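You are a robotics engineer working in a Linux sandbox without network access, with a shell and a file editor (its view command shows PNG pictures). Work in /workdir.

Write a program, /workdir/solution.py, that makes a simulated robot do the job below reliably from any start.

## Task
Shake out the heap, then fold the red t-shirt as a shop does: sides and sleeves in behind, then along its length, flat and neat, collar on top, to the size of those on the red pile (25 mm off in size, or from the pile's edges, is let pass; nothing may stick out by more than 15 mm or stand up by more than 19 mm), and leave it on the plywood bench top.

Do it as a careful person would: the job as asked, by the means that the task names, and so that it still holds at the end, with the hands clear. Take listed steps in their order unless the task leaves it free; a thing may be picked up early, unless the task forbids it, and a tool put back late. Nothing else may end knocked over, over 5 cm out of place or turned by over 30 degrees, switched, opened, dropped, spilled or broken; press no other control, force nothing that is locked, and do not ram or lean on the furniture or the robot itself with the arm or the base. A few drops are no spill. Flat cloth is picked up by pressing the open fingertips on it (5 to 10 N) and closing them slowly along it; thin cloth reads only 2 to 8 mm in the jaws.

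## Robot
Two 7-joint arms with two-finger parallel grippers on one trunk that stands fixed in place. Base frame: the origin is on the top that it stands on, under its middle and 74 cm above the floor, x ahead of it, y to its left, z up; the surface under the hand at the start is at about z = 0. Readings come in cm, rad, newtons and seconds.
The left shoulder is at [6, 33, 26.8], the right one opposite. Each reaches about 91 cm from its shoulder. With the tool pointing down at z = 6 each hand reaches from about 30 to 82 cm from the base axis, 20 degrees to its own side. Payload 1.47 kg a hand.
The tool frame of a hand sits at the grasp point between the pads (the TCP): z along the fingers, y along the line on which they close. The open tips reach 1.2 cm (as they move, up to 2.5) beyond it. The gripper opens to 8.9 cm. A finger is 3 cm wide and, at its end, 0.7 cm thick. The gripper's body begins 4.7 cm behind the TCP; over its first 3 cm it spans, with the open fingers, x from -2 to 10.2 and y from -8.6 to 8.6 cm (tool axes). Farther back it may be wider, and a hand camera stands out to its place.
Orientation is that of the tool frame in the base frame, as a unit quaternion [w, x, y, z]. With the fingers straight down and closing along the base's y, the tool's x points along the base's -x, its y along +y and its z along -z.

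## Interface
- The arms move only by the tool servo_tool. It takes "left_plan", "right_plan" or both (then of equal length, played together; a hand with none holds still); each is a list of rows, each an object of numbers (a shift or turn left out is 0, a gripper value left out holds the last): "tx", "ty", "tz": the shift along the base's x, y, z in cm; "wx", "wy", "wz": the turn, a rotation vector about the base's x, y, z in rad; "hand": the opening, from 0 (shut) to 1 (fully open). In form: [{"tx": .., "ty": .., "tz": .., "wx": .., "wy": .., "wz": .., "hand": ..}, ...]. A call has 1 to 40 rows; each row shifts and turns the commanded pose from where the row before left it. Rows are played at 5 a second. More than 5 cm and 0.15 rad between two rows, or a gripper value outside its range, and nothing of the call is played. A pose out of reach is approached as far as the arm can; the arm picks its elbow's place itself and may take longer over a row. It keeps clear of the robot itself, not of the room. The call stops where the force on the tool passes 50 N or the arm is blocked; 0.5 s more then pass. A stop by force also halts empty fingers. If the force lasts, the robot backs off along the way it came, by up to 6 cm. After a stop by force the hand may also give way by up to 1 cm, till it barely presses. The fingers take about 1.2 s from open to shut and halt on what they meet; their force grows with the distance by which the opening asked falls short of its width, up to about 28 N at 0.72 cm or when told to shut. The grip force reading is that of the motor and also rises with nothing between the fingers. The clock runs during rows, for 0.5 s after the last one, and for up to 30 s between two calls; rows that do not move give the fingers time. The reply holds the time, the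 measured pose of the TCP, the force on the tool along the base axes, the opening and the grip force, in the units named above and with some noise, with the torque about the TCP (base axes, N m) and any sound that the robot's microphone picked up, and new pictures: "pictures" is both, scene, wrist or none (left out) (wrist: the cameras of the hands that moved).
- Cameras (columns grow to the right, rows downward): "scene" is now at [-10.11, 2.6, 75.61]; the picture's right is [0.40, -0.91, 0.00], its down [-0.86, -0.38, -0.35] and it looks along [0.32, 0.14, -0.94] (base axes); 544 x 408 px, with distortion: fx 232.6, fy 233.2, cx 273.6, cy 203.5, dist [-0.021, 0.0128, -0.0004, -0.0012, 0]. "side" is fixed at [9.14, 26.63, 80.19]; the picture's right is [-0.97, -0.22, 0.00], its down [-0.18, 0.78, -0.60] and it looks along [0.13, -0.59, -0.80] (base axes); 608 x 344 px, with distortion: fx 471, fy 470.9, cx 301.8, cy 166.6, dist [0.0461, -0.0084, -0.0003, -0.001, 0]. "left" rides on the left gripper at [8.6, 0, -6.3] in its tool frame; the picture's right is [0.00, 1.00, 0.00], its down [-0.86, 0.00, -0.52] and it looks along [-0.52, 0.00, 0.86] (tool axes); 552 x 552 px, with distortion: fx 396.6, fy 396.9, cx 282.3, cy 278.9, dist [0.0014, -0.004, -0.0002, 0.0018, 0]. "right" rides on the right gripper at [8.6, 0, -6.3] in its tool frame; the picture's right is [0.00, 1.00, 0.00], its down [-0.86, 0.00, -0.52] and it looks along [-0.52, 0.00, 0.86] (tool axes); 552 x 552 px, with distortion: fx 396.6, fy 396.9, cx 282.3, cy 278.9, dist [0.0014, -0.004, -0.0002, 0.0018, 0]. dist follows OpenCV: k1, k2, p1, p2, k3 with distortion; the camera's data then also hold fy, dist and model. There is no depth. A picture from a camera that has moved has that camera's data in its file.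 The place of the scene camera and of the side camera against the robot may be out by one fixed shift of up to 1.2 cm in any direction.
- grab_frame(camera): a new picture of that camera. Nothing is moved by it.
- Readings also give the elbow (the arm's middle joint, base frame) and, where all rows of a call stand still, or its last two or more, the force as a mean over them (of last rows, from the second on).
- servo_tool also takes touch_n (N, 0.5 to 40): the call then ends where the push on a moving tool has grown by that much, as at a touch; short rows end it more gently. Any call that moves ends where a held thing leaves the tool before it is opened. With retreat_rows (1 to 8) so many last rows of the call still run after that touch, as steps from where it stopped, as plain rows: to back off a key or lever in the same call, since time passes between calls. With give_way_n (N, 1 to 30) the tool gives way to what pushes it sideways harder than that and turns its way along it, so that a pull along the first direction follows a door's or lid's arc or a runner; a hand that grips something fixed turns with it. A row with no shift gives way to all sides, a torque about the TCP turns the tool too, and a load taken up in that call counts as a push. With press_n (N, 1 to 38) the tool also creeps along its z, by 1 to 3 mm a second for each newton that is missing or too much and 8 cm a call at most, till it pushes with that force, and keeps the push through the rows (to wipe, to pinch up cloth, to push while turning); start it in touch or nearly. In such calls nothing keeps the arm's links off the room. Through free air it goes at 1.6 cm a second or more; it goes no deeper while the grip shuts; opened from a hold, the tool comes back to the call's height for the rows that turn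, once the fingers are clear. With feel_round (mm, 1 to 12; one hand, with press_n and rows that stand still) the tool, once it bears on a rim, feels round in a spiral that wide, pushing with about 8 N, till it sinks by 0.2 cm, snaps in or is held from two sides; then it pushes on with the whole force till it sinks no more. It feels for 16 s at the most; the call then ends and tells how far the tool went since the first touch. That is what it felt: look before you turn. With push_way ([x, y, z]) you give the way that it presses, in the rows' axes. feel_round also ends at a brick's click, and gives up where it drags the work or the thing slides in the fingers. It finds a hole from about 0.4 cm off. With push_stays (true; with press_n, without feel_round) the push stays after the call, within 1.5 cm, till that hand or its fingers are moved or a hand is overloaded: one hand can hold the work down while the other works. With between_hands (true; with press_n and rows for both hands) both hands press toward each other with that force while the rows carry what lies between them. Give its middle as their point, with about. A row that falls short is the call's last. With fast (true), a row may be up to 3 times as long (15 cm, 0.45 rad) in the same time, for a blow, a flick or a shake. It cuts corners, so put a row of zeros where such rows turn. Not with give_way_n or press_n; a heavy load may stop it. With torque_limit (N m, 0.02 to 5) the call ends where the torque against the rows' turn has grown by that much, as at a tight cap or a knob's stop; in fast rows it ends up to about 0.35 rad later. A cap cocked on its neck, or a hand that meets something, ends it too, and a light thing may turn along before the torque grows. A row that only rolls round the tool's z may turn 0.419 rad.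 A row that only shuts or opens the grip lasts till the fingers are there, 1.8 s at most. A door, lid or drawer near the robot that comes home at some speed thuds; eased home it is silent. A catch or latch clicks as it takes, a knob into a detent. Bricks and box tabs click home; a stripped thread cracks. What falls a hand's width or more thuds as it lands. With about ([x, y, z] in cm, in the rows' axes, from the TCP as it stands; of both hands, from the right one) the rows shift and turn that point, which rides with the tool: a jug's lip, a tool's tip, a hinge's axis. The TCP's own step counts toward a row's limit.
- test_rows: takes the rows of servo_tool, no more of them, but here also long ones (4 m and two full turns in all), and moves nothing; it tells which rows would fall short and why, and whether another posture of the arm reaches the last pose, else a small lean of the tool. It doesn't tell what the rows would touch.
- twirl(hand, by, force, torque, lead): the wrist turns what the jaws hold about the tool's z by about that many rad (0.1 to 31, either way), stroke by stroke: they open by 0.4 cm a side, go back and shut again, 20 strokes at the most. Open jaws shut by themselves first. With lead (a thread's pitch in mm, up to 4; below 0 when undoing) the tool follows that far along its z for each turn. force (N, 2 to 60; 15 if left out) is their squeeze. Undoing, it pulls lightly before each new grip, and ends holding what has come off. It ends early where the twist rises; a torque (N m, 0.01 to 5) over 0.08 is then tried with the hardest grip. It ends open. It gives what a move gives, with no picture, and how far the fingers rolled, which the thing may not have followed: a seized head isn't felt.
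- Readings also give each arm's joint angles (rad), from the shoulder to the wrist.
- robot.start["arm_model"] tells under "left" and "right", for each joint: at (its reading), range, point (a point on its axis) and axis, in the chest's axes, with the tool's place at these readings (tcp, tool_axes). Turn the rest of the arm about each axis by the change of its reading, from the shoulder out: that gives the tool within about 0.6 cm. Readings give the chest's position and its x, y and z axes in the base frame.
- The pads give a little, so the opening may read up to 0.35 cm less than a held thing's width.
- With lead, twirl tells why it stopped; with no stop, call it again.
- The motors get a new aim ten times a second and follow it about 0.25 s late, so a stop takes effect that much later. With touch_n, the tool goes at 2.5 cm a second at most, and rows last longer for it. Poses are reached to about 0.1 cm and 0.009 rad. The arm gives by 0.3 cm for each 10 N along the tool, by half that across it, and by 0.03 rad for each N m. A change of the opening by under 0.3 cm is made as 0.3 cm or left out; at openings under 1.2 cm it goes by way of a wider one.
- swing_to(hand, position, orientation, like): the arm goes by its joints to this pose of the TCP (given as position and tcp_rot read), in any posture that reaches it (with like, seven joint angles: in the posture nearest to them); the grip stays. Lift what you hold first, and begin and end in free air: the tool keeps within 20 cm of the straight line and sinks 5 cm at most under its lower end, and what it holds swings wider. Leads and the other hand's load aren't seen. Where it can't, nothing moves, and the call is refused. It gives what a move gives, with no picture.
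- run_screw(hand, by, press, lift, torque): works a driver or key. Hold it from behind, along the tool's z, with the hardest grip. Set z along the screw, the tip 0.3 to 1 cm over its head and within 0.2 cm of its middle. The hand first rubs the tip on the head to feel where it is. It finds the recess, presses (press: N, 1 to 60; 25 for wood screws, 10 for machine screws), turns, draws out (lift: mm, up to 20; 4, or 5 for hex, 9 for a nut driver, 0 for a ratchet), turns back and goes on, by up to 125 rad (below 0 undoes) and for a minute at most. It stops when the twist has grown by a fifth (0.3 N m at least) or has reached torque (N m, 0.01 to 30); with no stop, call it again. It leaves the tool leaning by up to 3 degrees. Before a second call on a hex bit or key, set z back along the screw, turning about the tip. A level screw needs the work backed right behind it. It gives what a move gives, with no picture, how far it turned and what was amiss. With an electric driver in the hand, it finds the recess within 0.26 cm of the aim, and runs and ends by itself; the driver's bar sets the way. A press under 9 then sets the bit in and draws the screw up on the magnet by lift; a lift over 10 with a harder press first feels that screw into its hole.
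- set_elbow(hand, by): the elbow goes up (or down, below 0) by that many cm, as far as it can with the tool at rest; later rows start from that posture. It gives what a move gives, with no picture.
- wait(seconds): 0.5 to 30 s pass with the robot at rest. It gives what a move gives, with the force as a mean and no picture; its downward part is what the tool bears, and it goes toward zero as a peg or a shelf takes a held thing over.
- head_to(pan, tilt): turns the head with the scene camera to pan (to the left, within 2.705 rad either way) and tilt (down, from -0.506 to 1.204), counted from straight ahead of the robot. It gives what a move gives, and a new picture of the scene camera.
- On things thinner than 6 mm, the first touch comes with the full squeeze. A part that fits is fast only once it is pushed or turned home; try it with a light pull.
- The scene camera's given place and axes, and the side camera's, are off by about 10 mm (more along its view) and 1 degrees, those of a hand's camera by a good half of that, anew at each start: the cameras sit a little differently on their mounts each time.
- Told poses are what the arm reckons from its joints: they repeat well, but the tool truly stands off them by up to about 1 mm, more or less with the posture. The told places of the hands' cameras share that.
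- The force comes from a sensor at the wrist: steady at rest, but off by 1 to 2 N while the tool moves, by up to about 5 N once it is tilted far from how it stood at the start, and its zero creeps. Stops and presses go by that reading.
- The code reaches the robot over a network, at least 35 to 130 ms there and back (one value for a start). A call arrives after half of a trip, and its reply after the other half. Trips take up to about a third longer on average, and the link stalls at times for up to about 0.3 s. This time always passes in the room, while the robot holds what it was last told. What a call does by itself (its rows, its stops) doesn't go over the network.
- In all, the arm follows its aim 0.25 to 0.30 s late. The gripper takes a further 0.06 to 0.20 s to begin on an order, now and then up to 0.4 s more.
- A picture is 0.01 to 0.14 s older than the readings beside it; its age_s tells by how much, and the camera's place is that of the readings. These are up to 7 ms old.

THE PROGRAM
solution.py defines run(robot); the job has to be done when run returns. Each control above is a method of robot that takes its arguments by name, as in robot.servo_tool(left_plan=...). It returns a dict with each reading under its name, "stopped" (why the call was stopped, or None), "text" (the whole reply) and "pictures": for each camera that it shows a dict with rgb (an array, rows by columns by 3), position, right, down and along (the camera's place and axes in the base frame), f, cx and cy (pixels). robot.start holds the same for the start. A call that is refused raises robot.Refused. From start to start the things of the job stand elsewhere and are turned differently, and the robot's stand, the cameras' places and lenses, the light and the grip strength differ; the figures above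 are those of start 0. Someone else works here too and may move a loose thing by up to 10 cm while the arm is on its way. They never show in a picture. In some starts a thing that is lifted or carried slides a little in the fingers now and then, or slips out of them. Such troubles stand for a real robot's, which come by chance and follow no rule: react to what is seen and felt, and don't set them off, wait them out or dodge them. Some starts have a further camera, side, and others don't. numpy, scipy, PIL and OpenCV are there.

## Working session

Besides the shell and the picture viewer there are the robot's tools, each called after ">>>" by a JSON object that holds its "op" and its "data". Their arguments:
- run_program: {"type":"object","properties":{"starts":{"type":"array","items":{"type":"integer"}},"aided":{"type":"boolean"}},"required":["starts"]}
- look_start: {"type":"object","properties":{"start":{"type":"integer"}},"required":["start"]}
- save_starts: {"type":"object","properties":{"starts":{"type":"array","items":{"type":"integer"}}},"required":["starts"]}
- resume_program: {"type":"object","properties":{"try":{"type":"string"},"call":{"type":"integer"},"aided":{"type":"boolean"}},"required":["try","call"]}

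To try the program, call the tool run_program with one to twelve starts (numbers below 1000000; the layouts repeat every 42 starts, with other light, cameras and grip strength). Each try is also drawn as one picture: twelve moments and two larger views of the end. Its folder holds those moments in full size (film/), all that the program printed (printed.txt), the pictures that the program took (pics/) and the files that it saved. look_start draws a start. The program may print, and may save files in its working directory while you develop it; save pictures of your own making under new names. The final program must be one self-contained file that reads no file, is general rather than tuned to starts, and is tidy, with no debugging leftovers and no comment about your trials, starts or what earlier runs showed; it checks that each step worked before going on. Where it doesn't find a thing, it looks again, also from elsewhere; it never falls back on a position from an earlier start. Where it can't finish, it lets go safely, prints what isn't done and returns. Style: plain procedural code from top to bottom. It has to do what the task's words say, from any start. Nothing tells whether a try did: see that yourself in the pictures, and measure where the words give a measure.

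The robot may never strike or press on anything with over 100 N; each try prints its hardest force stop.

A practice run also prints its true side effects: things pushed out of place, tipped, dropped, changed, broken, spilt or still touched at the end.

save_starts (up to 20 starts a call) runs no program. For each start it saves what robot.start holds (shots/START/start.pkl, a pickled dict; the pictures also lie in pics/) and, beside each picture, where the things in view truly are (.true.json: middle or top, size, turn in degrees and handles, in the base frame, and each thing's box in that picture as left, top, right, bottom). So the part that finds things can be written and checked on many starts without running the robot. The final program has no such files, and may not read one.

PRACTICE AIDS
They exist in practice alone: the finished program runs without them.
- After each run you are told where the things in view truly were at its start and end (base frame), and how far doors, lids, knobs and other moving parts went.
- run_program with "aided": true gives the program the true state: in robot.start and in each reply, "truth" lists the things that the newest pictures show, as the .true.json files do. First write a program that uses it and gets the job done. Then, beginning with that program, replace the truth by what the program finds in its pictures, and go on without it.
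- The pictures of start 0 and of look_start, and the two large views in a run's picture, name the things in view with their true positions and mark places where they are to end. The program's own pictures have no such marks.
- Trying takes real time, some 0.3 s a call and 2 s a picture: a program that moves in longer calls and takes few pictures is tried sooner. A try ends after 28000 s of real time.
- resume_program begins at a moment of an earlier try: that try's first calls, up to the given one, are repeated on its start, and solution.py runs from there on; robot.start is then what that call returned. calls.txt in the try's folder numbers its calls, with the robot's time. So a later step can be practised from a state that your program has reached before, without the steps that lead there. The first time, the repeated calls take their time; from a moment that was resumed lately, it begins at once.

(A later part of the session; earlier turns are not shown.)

View /workdir/dev/t.png

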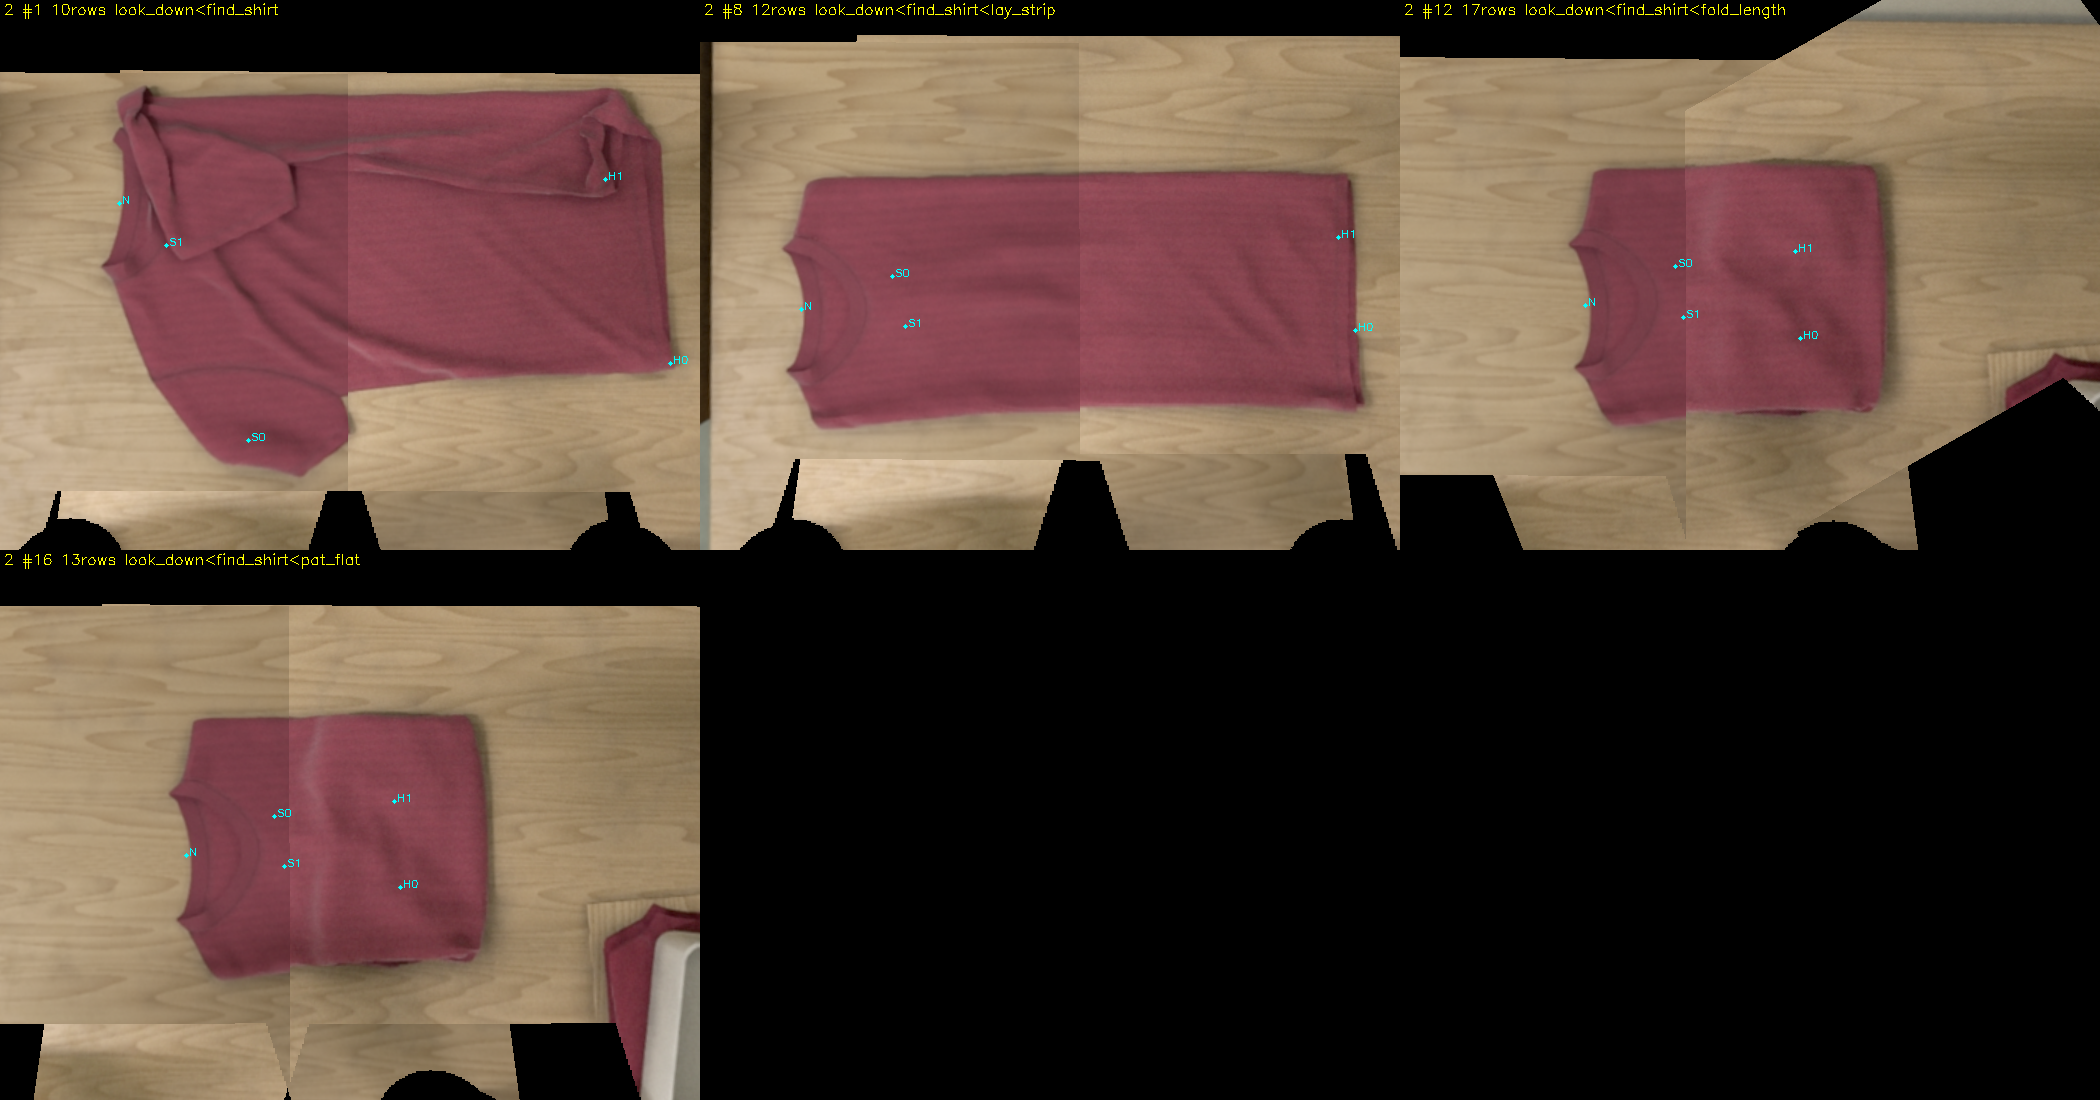

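```bash
cd /workdir; for r in runs/0{17,18,19,20,21,22,23,24}_*; do echo "=== $r"; grep -E "^    T|^#|length fold|measured" $r/log.txt | awk '/^#/{l=$0} /^    T/{ if ($0 ~ /box \[\[/) print substr(l,1,70) "\n" substr($0,1,150)} /length fold|measured/{print substr($0,1,150)}' | tail -14; done; cat dev/hmap.py
```

```text
=== runs/017_start0
#82 [ 3767 cpu 14.0] 290.9 5rows look_closely   
    T [[37.7, -6.8, 0.2], [55.3, -5.6, 0.2], [43.3, -0.4, 0.2], [48.9, -2.1, 1.8]] neck [43.7, 8.5, 0.2] open 0.29 top 6.0 box [[31.0, 2.3, 1.5], [36.
#83 [ 3770 cpu 14.1] 293.2 4rows look_closely   
    T [[37.7, -6.8, 0.2], [55.3, -5.6, 0.2], [43.3, -0.4, 0.2], [48.9, -2.1, 1.8]] neck [43.7, 8.5, 0.2] open 0.29 top 6.0 box [[31.0, 2.3, 1.5], [36.
#84 [ 3773 cpu 14.1] 295.1 6rows look_at   
    T [[37.7, -6.8, 0.2], [55.3, -5.6, 0.2], [43.3, -0.4, 0.2], [48.9, -2.1, 1.8]] neck [43.7, 8.5, 0.2] open 0.29 top 6.0 box [[31.0, 2.3, 1.5], [36.
#86 [ 3779 cpu 14.2] 300.1 6rows look_closely<find_basket<move_basket 
    T [[37.7, -6.8, 0.2], [55.3, -5.6, 0.2], [43.3, -0.4, 0.2], [48.9, -2.1, 1.8]] neck [43.7, 8.5, 0.2] open 0.29 top 6.0 box [[31.0, 2.3, 1.5], [36.
#87 [ 3782 cpu 14.2] 302.3 4rows look_closely<find_basket<move_basket 
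    T [[37.7, -6.8, 0.2], [55.3, -5.6, 0.2], [43.3, -0.4, 0.2], [48.9, -2.1, 1.8]] neck [43.7, 8.5, 0.2] open 0.29 top 6.0 box [[31.0, 2.3, 1.5], [36.
#95 [ 3809 cpu 14.6] 323.8 6rows look_closely<find_basket<move_basket 
    T [[37.7, -6.8, 0.2], [55.3, -5.6, 0.2], [43.3, -0.4, 0.2], [48.9, -2.1, 1.8]] neck [43.7, 8.5, 0.2] open 0.29 top 6.0 box [[31.0, 2.3, 1.5], [36.
#96 [ 3811 cpu 14.6] 325.3 4rows look_closely<find_basket<move_basket 
    T [[37.7, -6.8, 0.2], [55.3, -5.6, 0.2], [43.3, -0.4, 0.2], [48.9, -2.1, 1.8]] neck [43.7, 8.5, 0.2] open 0.29 top 6.0 box [[31.0, 2.3, 1.5], [36.
=== runs/017_start1
#37 [ 1196 cpu 6.0] 110.9 13rows carry<shake_out<fold_shirt   
    T [[61.5, 35.8, 1.2], [46.4, 8.1, 0.5], [62.3, -36.8, 1.9], [49.0, -10.8, 0.9]] neck [52.9, -25.3, 0.2] open 0.39 top 3.9 box [[62.4, 39.2, 0.9], 
#38 [ 1241 cpu 6.1] 115.7 14rows look_down<find_shirt<shake_out   
    T [[61.8, 39.8, 1.3], [46.4, 8.8, 0.5], [68.0, -36.4, 2.1], [49.1, -9.5, 0.8]] neck [53.7, -23.8, 0.2] open 0.39 top 3.2 box [[61.8, 40.4, 2.2], [
#39 [ 1245 cpu 6.2] 117.4 1rows look_down<find_shirt<shake_out   
    T [[61.8, 39.8, 1.3], [46.4, 8.8, 0.5], [68.0, -36.4, 2.1], [49.1, -9.5, 0.8]] neck [53.7, -23.8, 0.2] open 0.39 top 3.2 box [[61.8, 40.4, 2.2], [
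=== runs/017_start11
#36 [ 1158 cpu 6.0] 112.6 12rows carry<shake_out<fold_shirt   
    T [[57.7, -38.4, 1.2], [40.4, -7.4, 0.2], [56.8, 36.8, 1.0], [23.2, -15.0, 0.5]] neck [37.3, 19.8, 0.2] open 0.52 top 3.6 box [[60.3, -38.8, 1.2],
#37 [ 1219 cpu 6.1] 117.0 12rows look_down<find_shirt<shake_out   
    T [[59.6, -31.9, -12.5], [40.3, -6.5, 0.1], [57.1, 40.0, 1.1], [24.5, -15.6, 0.5]] neck [36.2, 20.5, 0.2] open 0.52 top 3.0 box [[58.4, 42.5, 0.6]
#38 [ 1222 cpu 6.2] 117.9 1rows look_down<find_shirt<shake_out   
    T [[59.6, -31.9, -12.5], [40.3, -6.5, 0.1], [57.1, 40.0, 1.1], [24.5, -15.6, 0.5]] neck [36.2, 20.5, 0.2] open 0.52 top 3.0 box [[58.4, 42.5, 0.6]
#50 [ 2147 cpu 8.2] 162.5 24rows draw_taut<spread<fold_shirt stopped in row 20 (right hand): the held thing left the tool; the commanded pose is now t
#65 [ 3269 cpu 12.0] 226.3 12rows carry<shake_out<fold_shirt   
    T [[36.7, 18.9, 0.2], [48.9, 28.1, 0.2], [38.3, -14.0, 2.7], [42.7, -14.4, 1.2]] neck [56.1, -25.5, 0.5] open 0.4 top 5.2 box [[56.5, -35.6, 2.4],
#66 [ 3306 cpu 12.1] 230.9 12rows look_down<find_shirt<shake_out   
    T [[36.7, 18.9, 0.2], [48.5, 27.9, 0.2], [38.1, -14.0, 2.4], [42.7, -14.4, 1.1]] neck [56.0, -25.2, 0.5] open 0.4 top 5.0 box [[59.6, -33.6, 0.6],
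#67 [ 3311 cpu 12.2] 232.8 2rows look_down<find_shirt<shake_out   
    T [[36.7, 18.9, 0.2], [48.5, 27.9, 0.2], [38.1, -14.0, 2.4], [42.7, -14.4, 1.1]] neck [56.0, -25.2, 0.5] open 0.4 top 5.0 box [[59.6, -33.6, 0.6],
=== runs/017_start13
#75 [ 3240 cpu 11.5] 248.3 5rows look_closely   
    T [[40.8, -17.7, 0.4], [44.6, -15.0, 0.2], [39.7, -13.3, 2.1], [48.5, -13.1, 3.2]] neck [42.4, -0.3, 0.2] open 0.29 top 4.7 box [[29.4, -4.2, 1.6]
#76 [ 3243 cpu 11.5] 250.6 4rows look_closely   
    T [[40.8, -17.7, 0.4], [44.6, -15.0, 0.2], [39.7, -13.3, 2.1], [48.5, -13.1, 3.2]] neck [42.4, -0.3, 0.2] open 0.29 top 4.7 box [[29.4, -4.2, 1.6]
#77 [ 3247 cpu 11.6] 252.6 6rows look_at   
    T [[40.8, -17.7, 0.4], [44.6, -15.0, 0.2], [39.7, -13.3, 2.1], [48.5, -13.1, 3.2]] neck [42.4, -0.3, 0.2] open 0.29 top 4.7 box [[29.4, -4.2, 1.6]
#79 [ 3255 cpu 11.7] 256.7 5rows look_closely<find_basket<move_basket 
    T [[40.8, -17.7, 0.4], [44.6, -15.0, 0.2], [39.7, -13.3, 2.1], [48.5, -13.1, 3.2]] neck [42.4, -0.3, 0.2] open 0.29 top 4.7 box [[29.4, -4.2, 1.6]
#80 [ 3258 cpu 11.7] 259.0 4rows look_closely<find_basket<move_basket 
    T [[40.8, -17.7, 0.4], [44.6, -15.0, 0.2], [39.7, -13.3, 2.1], [48.5, -13.1, 3.2]] neck [42.4, -0.3, 0.2] open 0.29 top 4.7 box [[29.4, -4.2, 1.6]
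#88 [ 3289 cpu 12.3] 281.6 5rows look_closely<find_basket<move_basket 
    T [[40.8, -17.7, 0.4], [44.6, -15.0, 0.2], [39.7, -13.3, 2.1], [48.5, -13.1, 3.2]] neck [42.4, -0.3, 0.2] open 0.29 top 4.7 box [[29.4, -4.2, 1.6]
#89 [ 3293 cpu 12.4] 283.9 4rows look_closely<find_basket<move_basket 
    T [[40.8, -17.7, 0.4], [44.6, -15.0, 0.2], [39.7, -13.3, 2.1], [48.5, -13.1, 3.2]] neck [42.4, -0.3, 0.2] open 0.29 top 4.7 box [[29.4, -4.2, 1.6]
=== runs/017_start17
#37 [ 1189 cpu 6.0] 114.4 12rows carry<shake_out<fold_shirt   
    T [[55.8, -34.0, 1.0], [34.0, -14.5, 1.1], [51.0, 36.5, 2.3], [24.6, 2.1, 0.9]] neck [49.8, 30.6, 0.2] open 0.48 top 3.7 box [[48.5, 36.6, 0.8], [
#38 [ 1224 cpu 6.1] 119.3 14rows look_down<find_shirt<shake_out   
    T [[54.4, -34.0, 0.3], [34.0, -14.5, 1.1], [50.8, 36.6, 2.0], [24.6, 2.1, 0.9]] neck [49.7, 30.6, 0.2] open 0.48 top 4.1 box [[48.4, 36.6, 0.3], [
#52 [ 2351 cpu 8.6] 166.7 13rows carry<spread<fold_shirt   
    T [[49.8, -34.9, 0.2], [38.4, -17.8, 0.2], [54.2, 34.5, 1.1], [23.5, 7.2, 0.6]] neck [51.3, 31.8, 1.1] open 0.47 top 4.5 box [[44.1, 31.6, 0.2], [
#54 [ 2466 cpu 8.7] 173.5 16rows look_down<find_shirt<spread   
    T [[49.8, -34.9, 0.2], [38.4, -17.8, 0.2], [52.1, 34.1, 1.4], [23.5, 7.2, 0.6]] neck [50.1, 31.2, 0.6] open 0.49 top 4.4 box [[34.1, 21.1, 0.1], [
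#56 [ 2475 cpu 8.8] 179.0 5rows look_at<neck_seam<fold_shirt   
    T [[49.8, -34.9, 0.2], [38.4, -17.8, 0.2], [52.1, 34.1, 1.4], [23.5, 7.2, 0.6]] neck [50.1, 31.2, 0.6] open 0.49 top 4.4 box [[34.1, 21.1, 0.1], [
#60 [ 2924 cpu 9.5] 197.8 13rows carry<turn_over<fold_shirt   
    T [[51.6, -34.0, 0.2], [44.8, -8.4, 1.4], [26.9, 11.0, 0.9], [40.5, 20.4, 1.0]] neck [51.9, 31.4, 1.0] open 0.39 top 3.9 box [[32.3, 26.2, 0.4], [
#61 [ 2965 cpu 9.6] 201.8 12rows look_down<find_shirt<turn_over   
    T [[51.4, -33.8, 0.2], [44.7, -8.3, 1.4], [26.9, 11.0, 0.9], [40.5, 20.4, 0.9]] neck [52.3, 31.3, 1.1] open 0.39 top 3.7 box [[32.3, 26.2, 0.4], [
=== runs/017_start2
#66 [ 3137 cpu 10.4] 213.9 5rows look_closely   
    T [[37.1, -34.6, 0.2], [45.4, -32.0, 0.1], [35.5, -24.9, 1.1], [51.4, -26.4, 2.8]] neck [42.8, -14.2, 0.2] open 0.28 top 4.6 box [[30.1, -15.9, 1.
#67 [ 3140 cpu 10.4] 216.2 4rows look_closely   
    T [[37.1, -34.6, 0.2], [45.4, -32.0, 0.1], [35.5, -24.9, 1.1], [51.4, -26.4, 2.8]] neck [42.8, -14.2, 0.2] open 0.28 top 4.6 box [[30.1, -15.9, 1.
#68 [ 3144 cpu 10.5] 218.3 6rows look_at   
    T [[37.1, -34.6, 0.2], [45.4, -32.0, 0.1], [35.5, -24.9, 1.1], [51.4, -26.4, 2.8]] neck [42.8, -14.2, 0.2] open 0.28 top 4.6 box [[30.1, -15.9, 1.
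#70 [ 3154 cpu 10.6] 222.5 5rows look_closely<find_basket<move_basket 
    T [[37.1, -34.6, 0.2], [45.4, -32.0, 0.1], [35.5, -24.9, 1.1], [51.4, -26.4, 2.8]] neck [42.8, -14.2, 0.2] open 0.28 top 4.6 box [[30.1, -15.9, 1.
#71 [ 3158 cpu 10.6] 224.8 4rows look_closely<find_basket<move_basket 
    T [[37.1, -34.6, 0.2], [45.4, -32.0, 0.1], [35.5, -24.9, 1.1], [51.4, -26.4, 2.8]] neck [42.8, -14.2, 0.2] open 0.28 top 4.6 box [[30.1, -15.9, 1.
#79 [ 3194 cpu 11.4] 246.9 5rows look_closely<find_basket<move_basket 
    T [[37.1, -34.6, 0.2], [45.4, -32.0, 0.1], [35.5, -24.9, 1.1], [51.4, -26.4, 2.8]] neck [42.8, -14.2, 0.2] open 0.28 top 4.6 box [[30.1, -15.9, 1.
#81 [ 3198 cpu 11.4] 249.7 4rows look_closely<find_basket<move_basket 
    T [[37.1, -34.6, 0.2], [45.4, -32.0, 0.1], [35.5, -24.9, 1.1], [51.4, -26.4, 2.8]] neck [42.8, -14.2, 0.2] open 0.28 top 4.6 box [[30.1, -15.9, 1.
=== runs/017_start21
#37 [ 1151 cpu 6.1] 115.2 14rows look_down<find_shirt<shake_out   
    T [[62.5, 35.9, 1.3], [41.7, -2.0, 1.6], [54.1, -33.1, 2.7], [35.0, 0.2, 1.4]] neck [50.7, -30.6, 2.3] open 0.35 top 4.5 box [[62.5, 35.9, 1.3], [
#50 [ 2430 cpu 10.1] 170.5 13rows carry<shake_out<fold_shirt   
    T [[62.7, 34.1, 0.9], [43.3, 7.0, 0.5], [62.7, -33.9, 1.5], [62.9, 33.1, 1.0]] neck [49.3, -1.2, 3.9] open 0.3 top 6.7 box [[55.4, 30.2, 1.3], [62
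#51 [ 2493 cpu 10.2] 175.1 12rows look_down<find_shirt<shake_out   
    T [[63.1, 34.2, 1.3], [43.3, 6.9, 0.5], [64.1, -34.0, 0.7], [62.2, 32.6, 1.3]] neck [48.8, -1.2, 3.8] open 0.31 top 6.4 box [[54.8, 30.2, 0.7], [6
#52 [ 2496 cpu 10.3] 176.8 1rows look_down<find_shirt<shake_out   
    T [[63.1, 34.2, 1.3], [43.3, 6.9, 0.5], [64.1, -34.0, 0.7], [62.2, 32.6, 1.3]] neck [48.8, -1.2, 3.8] open 0.31 top 6.4 box [[54.8, 30.2, 0.7], [6
#65 [ 3417 cpu 13.8] 235.2 13rows carry<shake_out<fold_shirt   
    T [[62.3, 34.3, 1.6], [48.6, 11.9, 1.0], [49.8, -36.2, 1.1], [44.9, 1.3, 0.1]] neck [55.1, -30.9, 2.0] open 0.39 top 4.4 box [[63.5, 36.8, 1.3], [
#66 [ 3448 cpu 13.9] 240.5 14rows look_down<find_shirt<shake_out   
    T [[65.1, 38.0, 2.4], [48.6, 11.9, 1.0], [49.7, -35.9, 1.0], [44.9, 1.4, 0.1]] neck [54.9, -31.0, 1.9] open 0.42 top 3.6 box [[63.8, 37.5, 1.6], [
#67 [ 3452 cpu 14.0] 242.5 2rows look_down<find_shirt<shake_out   
    T [[65.1, 38.0, 2.4], [48.6, 11.9, 1.0], [49.7, -35.9, 1.0], [44.9, 1.4, 0.1]] neck [54.9, -31.0, 1.9] open 0.42 top 3.6 box [[63.8, 37.5, 1.6], [
=== runs/017_start23
#36 [ 1012 cpu 5.7] 103.1 12rows carry<shake_out<fold_shirt   
    T [[53.0, 1.4, 1.4], [33.2, -34.0, 1.5], [56.6, -75.0, 1.4], [20.0, -25.3, 0.1]] neck [31.6, -59.8, 0.2] open 0.59 top 3.3 box [[58.1, -76.9, 2.3]
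#37 [ 1044 cpu 5.8] 107.5 12rows look_down<find_shirt<shake_out   
    T [[54.2, 1.7, 0.4], [33.2, -34.0, 1.5], [58.9, -75.7, 0.8], [20.0, -25.3, 0.1]] neck [31.6, -59.8, 0.2] open 0.6 top 2.9 box [[59.3, -77.2, 1.4],
#38 [ 1047 cpu 5.9] 109.2 1rows look_down<find_shirt<shake_out   
    T [[54.2, 1.7, 0.4], [33.2, -34.0, 1.5], [58.9, -75.7, 0.8], [20.0, -25.3, 0.1]] neck [31.6, -59.8, 0.2] open 0.6 top 2.9 box [[59.3, -77.2, 1.4],
#66 [ 3177 cpu 12.1] 218.4 12rows carry<shake_out<fold_shirt   
    T [[53.7, -0.6, 3.8], [36.1, -30.2, 0.1], [50.1, -78.2, 1.5], [23.3, -37.3, 0.9]] neck [44.5, -66.8, 0.3] open 0.49 top 4.2 box [[58.5, -77.0, 1.1
#67 [ 3209 cpu 12.2] 222.7 15rows look_down<find_shirt<shake_out   
    T [[56.3, -2.1, 1.7], [36.6, -30.7, 0.1], [50.0, -79.1, 0.5], [23.5, -37.2, 0.8]] neck [44.1, -67.5, 0.3] open 0.5 top 3.9 box [[59.8, -78.5, 2.2]
#68 [ 3212 cpu 12.3] 223.7 2rows look_down<find_shirt<shake_out   
    T [[56.3, -2.1, 1.7], [36.6, -30.7, 0.1], [50.0, -79.1, 0.5], [23.5, -37.2, 0.8]] neck [44.1, -67.5, 0.3] open 0.5 top 3.9 box [[59.8, -78.5, 2.2]
=== runs/017_start25
#35 [ 1100 cpu 5.7] 99.5 12rows carry<shake_out<fold_shirt   
    T [[56.4, -10.2, 4.6], [58.2, -9.2, 0.1], [59.6, -49.5, 0.5], [53.3, -12.0, 0.1]] neck [47.5, -39.1, 0.2] open 0.22 top 8.4 box [[61.7, 0.8, 1.5],
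#36 [ 1179 cpu 5.8] 104.9 14rows look_down<find_shirt<shake_out   
    T [[57.4, -12.0, 5.9], [58.5, -9.9, 0.1], [60.3, -49.8, 0.7], [53.6, -12.4, 0.1]] neck [47.6, -39.2, 0.2] open 0.24 top 8.8 box [[62.4, -53.8, 0.0
#37 [ 1183 cpu 5.9] 106.7 2rows look_down<find_shirt<shake_out   
    T [[57.4, -12.0, 5.9], [58.5, -9.9, 0.1], [60.3, -49.8, 0.7], [53.6, -12.4, 0.1]] neck [47.6, -39.2, 0.2] open 0.24 top 8.8 box [[62.4, -53.8, 0.0
#49 [ 2523 cpu 9.9] 157.7 12rows carry<shake_out<fold_shirt   
    T [[54.6, 15.4, 2.2], [52.9, -17.5, 0.1], [56.7, -57.9, 1.8], [52.8, -26.0, 0.1]] neck [51.4, -52.3, 0.3] open 0.31 top 4.0 box [[61.3, -60.3, 1.3
#50 [ 2602 cpu 10.0] 162.6 14rows look_down<find_shirt<shake_out   
    T [[59.1, 17.7, 1.3], [52.9, -17.5, 0.1], [57.7, -60.1, 3.3], [52.9, -26.0, 0.1]] neck [51.6, -52.4, 0.2] open 0.31 top 4.1 box [[62.0, -59.7, 0.8
=== runs/017_start3
#39 [ 1206 cpu 6.2] 114.1 1rows look_down<find_shirt<shake_out   
    T [[58.1, 9.3, 0.2], [56.8, 18.5, 1.9], [28.6, -0.2, 0.7], [54.0, -28.5, 0.8]] neck [54.6, -21.7, 0.5] open 0.39 top 5.9 box [[27.7, 2.3, 0.5], [5
#51 [ 2497 cpu 10.3] 166.2 13rows carry<shake_out<fold_shirt   
    T [[63.6, -29.1, 0.6], [58.4, -8.4, 0.1], [63.7, 32.3, 1.0], [43.9, 4.7, 0.9]] neck [58.3, 28.7, 2.3] open 0.29 top 5.3 box [[45.0, 30.0, 1.7], [6
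#52 [ 2573 cpu 10.4] 171.1 14rows look_down<find_shirt<shake_out   
    T [[61.9, -27.8, 0.8], [58.4, -8.4, 0.2], [63.5, 32.1, 0.4], [43.8, 4.7, 0.8]] neck [58.4, 28.0, 2.3] open 0.3 top 4.6 box [[44.9, 29.9, 1.7], [61
#65 [ 3408 cpu 13.7] 223.2 13rows carry<shake_out<fold_shirt   
    T [[62.0, -37.3, 1.1], [40.4, -6.4, 0.9], [62.7, 38.1, 1.3], [26.5, -13.5, 0.1]] neck [42.7, 20.5, 0.2] open 0.55 top 3.9 box [[35.7, 16.5, 0.2], 
#66 [ 3440 cpu 13.8] 228.6 14rows look_down<find_shirt<shake_out   
    T [[67.1, -41.6, 1.1], [40.4, -6.4, 0.9], [65.2, 39.2, 1.5], [26.5, -13.5, 0.1]] neck [42.7, 20.5, 0.2] open 0.59 top 3.3 box [[35.7, 16.5, 0.2], 
#67 [ 3443 cpu 13.8] 230.3 1rows look_down<find_shirt<shake_out   
    T [[67.1, -41.6, 1.1], [40.4, -6.4, 0.9], [65.2, 39.2, 1.5], [26.5, -13.5, 0.1]] neck [42.7, 20.5, 0.2] open 0.59 top 3.3 box [[35.7, 16.5, 0.2], 
#81 [ 3824 cpu 15.8] 279.6 12rows look_down<find_shirt<spread   
    T [[27.1, -26.2, 0.2], [56.2, -26.7, 1.2], [62.8, 21.1, 0.1], [30.8, 16.6, 0.1]] neck [49.4, 24.8, 0.2] open 0.61 top 7.5 box [[19.9, -22.3, 0.4],
=== runs/017_start5
#39 [ 1230 cpu 6.3] 118.6 12rows carry<shake_out<fold_shirt   
    T [[55.5, -54.1, 0.8], [46.9, -45.5, 0.2], [44.8, 1.3, 0.7], [38.8, -18.6, 0.5]] neck [54.3, 8.4, 0.2] open 0.36 top 4.1 box [[60.5, -57.1, 1.9], 
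#40 [ 1283 cpu 6.4] 123.1 12rows look_down<find_shirt<shake_out   
    T [[55.3, -57.0, 0.2], [46.9, -45.5, 0.2], [44.8, 1.3, 0.7], [38.8, -18.6, 0.5]] neck [54.3, 8.4, 0.2] open 0.36 top 4.5 box [[60.4, -57.5, 1.3], 
#53 [ 2667 cpu 10.4] 173.8 12rows carry<shake_out<fold_shirt   
    T [[56.3, -57.3, 0.5], [37.4, -37.3, 0.2], [52.7, 13.2, 0.9], [44.3, -8.6, 1.1]] neck [44.9, 6.8, 1.0] open 0.33 top 3.6 box [[59.5, -59.4, 1.3], 
#54 [ 2733 cpu 10.5] 177.8 14rows look_down<find_shirt<shake_out   
    T [[56.2, -56.9, 1.9], [37.4, -37.3, 0.2], [52.2, 13.2, 1.2], [44.3, -8.7, 1.1]] neck [44.8, 6.8, 1.0] open 0.34 top 3.8 box [[61.0, -58.0, 1.6], 
=== runs/017_start6
#39 [ 1107 cpu 6.2] 116.4 13rows carry<shake_out<fold_shirt   
    T [[56.7, -69.0, 1.6], [36.8, -49.5, 0.2], [49.2, -2.8, 0.1], [34.2, -33.5, 0.7]] neck [52.8, -3.8, 0.2] open 0.39 top 3.9 box [[59.4, -71.4, 2.2]
#40 [ 1155 cpu 6.3] 120.9 12rows look_down<find_shirt<shake_out   
    T [[57.7, -70.5, 0.3], [36.8, -49.5, 0.2], [49.2, -2.8, 0.1], [34.2, -33.5, 0.7]] neck [52.8, -3.8, 0.2] open 0.41 top 4.3 box [[61.1, -70.5, 1.4]
#41 [ 1159 cpu 6.4] 122.8 2rows look_down<find_shirt<shake_out   
    T [[57.7, -70.5, 0.3], [36.8, -49.5, 0.2], [49.2, -2.8, 0.1], [34.2, -33.5, 0.7]] neck [52.8, -3.8, 0.2] open 0.41 top 4.3 box [[61.1, -70.5, 1.4]
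#58 [ 2717 cpu 10.0] 187.0 13rows look_down<find_shirt<fold_shirt   
    T [[57.9, -8.7, -38.3], [57.4, -10.2, -23.2], [34.6, -14.7, 1.1], [44.0, -5.1, 0.1]] neck [35.8, -19.6, 0.2] open 0.12 top 8.2 box [[64.2, -17.7, 
=== runs/018_start2
#6 [  121 cpu 1.3] 190.6 12rows look_down<find_shirt<fold_sides   
    T [[33.7, -35.3, 0.2], [46.2, -32.0, 0.1], [36.5, 20.0, 0.1], [47.8, 19.3, 0.5]] neck [39.6, 32.4, 0.2] open 0.53 top 2.4 box [[26.9, 30.7, 1.3], 
  measured [67.7 27.7  1.2] turn 89.9 spreads [[-1.6, -0.7, 1.1, 1.7], [-0.5, -0.3, 0.8, 1.0], [-0.2, -0.2, 0.7, 1.2], [-0.6, -0.2, 0.2, 0.6]]
  length fold left [41.1 -2.3j 41.1+25.7j] 62.9 31.0
#10 [  263 cpu 1.8] 211.3 16rows look_down<find_shirt<fold_length   
    T [[25.7, -7.6, 1.2], [59.8, -7.4, 0.2], [47.9, -7.5, 0.5], [41.0, -10.4, 0.6]] neck [41.5, -2.1, 0.2] open 0.36 top 3.8 box [[23.6, -6.2, 1.8], [
  measured [37.3 36.2  2.7] turn 88.0 spreads [[-3.1, -2.2, 1.1, 1.8], [-2.0, -1.2, 1.4, 1.7], [-5.3, -4.3, 1.1, 1.6], [-3.1, -2.6, 2.2, 2.7]]
=== runs/019_start2
#6 [  157 cpu 1.3] 191.5 12rows look_down<find_shirt<fold_sides   
    T [[33.9, -35.4, 0.2], [46.1, -32.5, 0.2], [38.4, 20.0, 0.1], [48.0, 19.5, 0.5]] neck [40.7, 32.1, 0.2] open 0.52 top 2.7 box [[27.7, 30.9, 1.4], 
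  measured [67.7 27.4  1.4] turn 89.8 spreads [[-1.3, -0.5, 1.0, 1.5], [-0.5, -0.2, 0.7, 1.0], [-0.5, -0.5, 0.7, 1.4], [-1.5, -0.5, 0.1, 0.4]]
  length fold left (41.2-22.5j) [(-11.0, 13.0), (-4.0, 5.0), (0.0, 2.4)]
#10 [  255 cpu 1.7] 209.7 19rows look_down<find_shirt<draw_under  WARN
    T [[29.1, -18.1, 0.1], [49.7, -21.3, 0.1], [38.2, 18.4, 0.1], [47.8, 18.1, 0.5]] neck [40.3, 30.6, 0.2] open 0.43 top 3.8 box [[27.4, 29.2, 1.4], 
  measured [55.7 27.4  3.8] turn 90.6 spreads [[-45.9, -1.2, 1.2, 1.7], [-0.5, -0.4, 0.4, 0.4], [-0.5, -0.4, 2.2, 3.8], [-1.1, -0.8, 0.6, 0.9]]
  length fold left (41.4-4j) [(np.float64(6.975760448287416), np.float64(11.95844648277843)), (np.float64(19.930744137964048), np.float64(19.930744137
#14 [  365 cpu 2.2] 228.9 16rows look_down<find_shirt<draw_under   
    T [[29.5, -21.4, 0.1], [49.4, -26.9, 0.1], [37.8, -23.0, 0.1], [48.2, -23.9, 2.6]] neck [41.1, -12.2, 0.2] open 0.29 top 4.8 box [[27.9, -13.6, 1.
  measured [37.3 28.5  2.6] turn 93.4 spreads [[-8.1, -1.0, 1.3, 1.8], [-0.5, -0.5, 0.2, 0.3], [-1.5, -0.9, 2.3, 2.6], [-0.8, -0.5, 0.3, 0.5]]
=== runs/020_start2
#6 [  138 cpu 1.1] 190.1 12rows look_down<find_shirt<fold_sides   
    T [[33.9, -35.4, 0.2], [45.4, -32.5, 0.1], [38.1, 20.0, 0.1], [48.0, 19.5, 0.5]] neck [40.8, 32.0, 0.2] open 0.52 top 2.7 box [[27.8, 30.8, 1.6], 
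  measured [67.7 27.2  1.4] turn 89.4 spreads [[-1.3, -0.4, 1.0, 1.5], [-0.2, -0.1, 0.8, 0.9], [-0.5, -0.4, 0.6, 1.4], [-1.1, -0.3, 0.4, 0.5]]
  length fold left (41.2-4.5j) [[0.0, 7.6], [-1.0, 15.2], [-0.9, 21.2], [0.4, 26.7], [5.5, 30.3], [12.6, 26.7], [19.1, 20.6], [24.8, 13.9], [29.6, 7.9
#10 [  252 cpu 1.6] 207.9 17rows look_down<find_shirt<draw_under   
    T [[29.6, -14.0, 1.0], [60.6, -15.9, 1.6], [46.8, -13.2, 0.1], [39.7, -15.0, 0.4]] neck [41.8, -6.4, 0.2] open 0.36 top 4.3 box [[23.1, -10.5, 0.8
  measured [38.  35.5  2.9] turn 93.9 spreads [[-11.1, -2.3, 1.5, 2.1], [-2.9, -1.8, 0.7, 0.8], [-2.1, -1.6, 1.1, 1.2], [-4.2, -3.3, 2.5, 2.9]]
=== runs/021_start2
#6 [  141 cpu 0.9] 190.7 12rows look_down<find_shirt<fold_sides   
    T [[33.3, -35.4, 0.2], [46.9, -31.7, 0.2], [35.9, 20.7, 0.1], [47.8, 19.2, 0.5]] neck [39.6, 32.3, 0.2] open 0.53 top 2.9 box [[27.1, 30.7, 1.3], 
  measured [67.6 27.5  1.2] turn 90.0 spreads [[-1.6, -0.5, 1.0, 1.7], [-1.3, -0.6, 0.9, 1.0], [-0.3, -0.3, 0.7, 1.2], [-0.4, -0.0, 0.8, 0.8]]
  length fold left (41.2-4.4j) [[-4.8, 14.7], [-8.0, 22.6], [-1.0, 24.6], [7.0, 24.1], [29.1, 4.5], [33.1, 2.4]]
#10 [  251 cpu 1.2] 207.8 16rows look_down<find_shirt<draw_under   
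    T [[34.6, -17.5, 0.2], [48.4, -12.8, 0.2], [37.4, -11.2, 0.3], [44.9, -12.4, 0.8]] neck [38.9, -2.5, 0.2] open 0.32 top 4.6 box [[24.8, -5.7, 0.7]
  measured [37.8 30.6  1.2] turn 92.9 spreads [[-2.7, -1.3, 1.3, 2.0], [-0.5, -0.4, 0.2, 0.3], [-1.1, -0.8, 0.9, 1.2], [-1.4, -1.2, 0.2, 0.3]]
=== runs/022_start2
#10 [  192 cpu 1.4] 203.2 11rows look_down<find_shirt<fold_flap   
    T [[57.8, -34.9, 0.3], [40.6, -31.3, 1.4], [49.6, 19.8, 1.3], [45.2, 19.2, 0.8]] neck [55.5, 32.0, 0.2] open 0.55 top 3.7 box [[40.2, 31.2, 1.5], 
  measured [67.5 29.3  1.2] turn 88.2 spreads [[-1.7, -0.8, 1.1, 1.6], [-0.4, -0.3, 1.1, 1.2], [-1.6, -0.6, 0.3, 0.4], [-1.4, -0.2, 0.3, 0.5]]
=== runs/023_start2
#0 [    0 cpu 0.4] 190.7 start   
    T [[33.3, -35.4, 0.2], [46.9, -31.7, 0.2], [35.9, 20.7, 0.1], [47.8, 19.2, 0.5]] neck [39.6, 32.3, 0.2] open 0.53 top 2.9 box [[27.1, 30.7, 1.3], 
#1 [    3 cpu 0.4] 192.4 5rows look_down<find_shirt   
    T [[33.3, -35.4, 0.2], [46.9, -31.7, 0.2], [35.9, 20.7, 0.1], [47.8, 19.2, 0.5]] neck [39.6, 32.3, 0.2] open 0.53 top 2.9 box [[27.1, 30.7, 1.3], 
  measured [67.7 27.7  1.2] turn 90.0 spreads [[-1.7, -0.7, 1.0, 1.7], [-1.3, -0.5, 0.9, 1.2], [-0.5, -0.5, 0.6, 1.0], [-0.5, -0.0, 0.7, 0.8]]
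  length fold left (41.1-3.9j) [(-9.0, 12.0), (-14.0, 13.0), (0.0, 13.0), (22.0, 12.0), (31.0, 4.5), (35.0, 2.4)]
#5 [  115 cpu 0.9] 211.1 17rows look_down<find_shirt<draw_under   
    T [[35.7, -28.6, 0.1], [47.8, -26.8, 0.1], [37.9, -14.6, 0.1], [50.5, -17.4, 0.6]] neck [43.3, -3.8, 0.2] open 0.31 top 4.2 box [[30.5, -4.7, 1.2]
  measured [37.8 28.7  2.3] turn 87.7 spreads [[-17.8, -0.8, 1.5, 1.6], [-1.1, -0.5, 0.3, 0.4], [-0.6, -0.2, 1.9, 2.3], [-0.8, -0.6, 0.2, 0.2]]
=== runs/024_start2
#0 [    0 cpu 0.4] 211.1 start   
    T [[35.7, -28.6, 0.1], [47.8, -26.8, 0.1], [37.9, -14.6, 0.1], [50.5, -17.4, 0.6]] neck [43.3, -3.8, 0.2] open 0.31 top 4.2 box [[30.5, -4.7, 1.2]
#4 [   47 cpu 0.5] 219.0 5rows    
    T [[35.7, -28.6, 0.1], [47.7, -26.9, 0.1], [37.9, -14.6, 0.1], [50.5, -17.3, 0.5]] neck [43.3, -3.9, 0.2] open 0.31 top 4.1 box [[30.3, -4.8, 1.2]
#7 [   72 cpu 0.5] 224.2 5rows   WARN {'l clash': 12.0, 'r clash': 12.
    T [[35.7, -28.6, 0.1], [47.7, -26.9, 0.1], [38.0, -14.5, 0.1], [50.6, -17.2, 0.5]] neck [43.4, -3.8, 0.2] open 0.31 top 4.1 box [[30.4, -4.8, 1.2]
#10 [  103 cpu 0.6] 229.7 5rows   WARN {'l clash': 5.2, 'r clash': 5.2
    T [[35.7, -28.6, 0.1], [47.7, -26.9, 0.1], [38.0, -14.5, 0.1], [50.6, -17.3, 0.5]] neck [43.4, -3.8, 0.2] open 0.32 top 3.8 box [[30.4, -4.8, 1.2]
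#13 [  142 cpu 0.7] 234.9 5rows   WARN {'l clash': 5.2, 'r clash': 5.2
    T [[35.7, -28.6, 0.2], [47.7, -26.9, 0.1], [38.0, -14.5, 0.1], [50.6, -17.2, 0.5]] neck [43.3, -3.8, 0.2] open 0.31 top 3.7 box [[30.4, -4.8, 1.2]
#14 [  148 cpu 0.8] 239.6 18rows look_down<find_shirt  WARN {'l clash'
    T [[35.7, -28.6, 0.2], [47.7, -26.9, 0.1], [38.0, -14.5, 0.1], [50.6, -17.2, 0.5]] neck [43.3, -3.8, 0.2] open 0.31 top 3.7 box [[30.4, -4.8, 1.2]
"""python3 dev/hmap.py RUN_startS n1 n2 ... : height map by plane sweep of the pictures of these calls"""
import sys
exec(open('/workdir/dev/replay.py').read())
def hmap(pics,centre,step=0.08,half=24):
    xs,ys=centre[0]+np.arange(-half,half,step),centre[1]+np.arange(-half,half,step)
    hs=np.arange(-0.6,7,0.12); best=[]
    vals=[]
    for p in pics:
        g=np.log(p['rgb'].astype(np.float32)@np.float32([0.7,0.2,0.1])+4)
        vals.append(cv2.GaussianBlur(g,(0,0),0.7)-cv2.GaussianBlur(g,(0,0),3.5))
    for h in hs:
        P=grid(xs,ys,h); L=[sample(p,v,P) for p,v in zip(pics,vals)]
        tot=0;cnt=0
        for i in range(len(L)):
            for j in range(i):
                ok=np.isfinite(L[i]+L[j]); a=np.where(ok,np.clip(L[i],-.03,.03),0); b=np.where(ok,np.clip(L[j],-.03,.03),0)
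                B=lambda z: cv2.GaussianBlur(z.astype(np.float32),(0,0),0.9/step)
                tot=tot+B(a*b)/np.sqrt(B(a*a)*B(b*b)+1e-12)*B(ok); cnt=cnt+B(ok)
        best.append(tot/np.maximum(cnt,0.3))
    best=np.array(best); H=hs[best.argmax(0)]; Q=best.max(0)
    m=merged(pics,red,grid(xs,ys,2.0))>0.5
    return H,Q,m
if __name__=='__main__':
    ims=[]
    for spec in sys.argv[1:]:
        run,ns=spec.split(':'); calls=open_run(run); ns=[int(n) for n in ns.split(',')]
        pics=[p for n in ns for c,p in calls[n]['pictures'].items() if c in HANDS]
        T=[c['T'] for c in calls[:ns[-1]+1] if c['T']][-1]
        H,Q,m=hmap(pics,T['centre'])
        ok=m&(Q>0.25)
        print(run,'true top',T['top_z'],'centre',T['centre'],'cover',ok.sum()/m.sum(),'pct',np.percentile(H[ok],[5,25,50,75,90,98]).round(2).tolist(),'bench',np.median(H[~m&(Q>0.5)]))
        im=cv2.applyColorMap(np.clip(H/5*255,0,255).astype(np.uint8),cv2.COLORMAP_TURBO)[...,::-1].copy(); im[Q<0.25]=0
        ims.append(label(im[::-1,::-1],run))
    sheet(ims,3)
```

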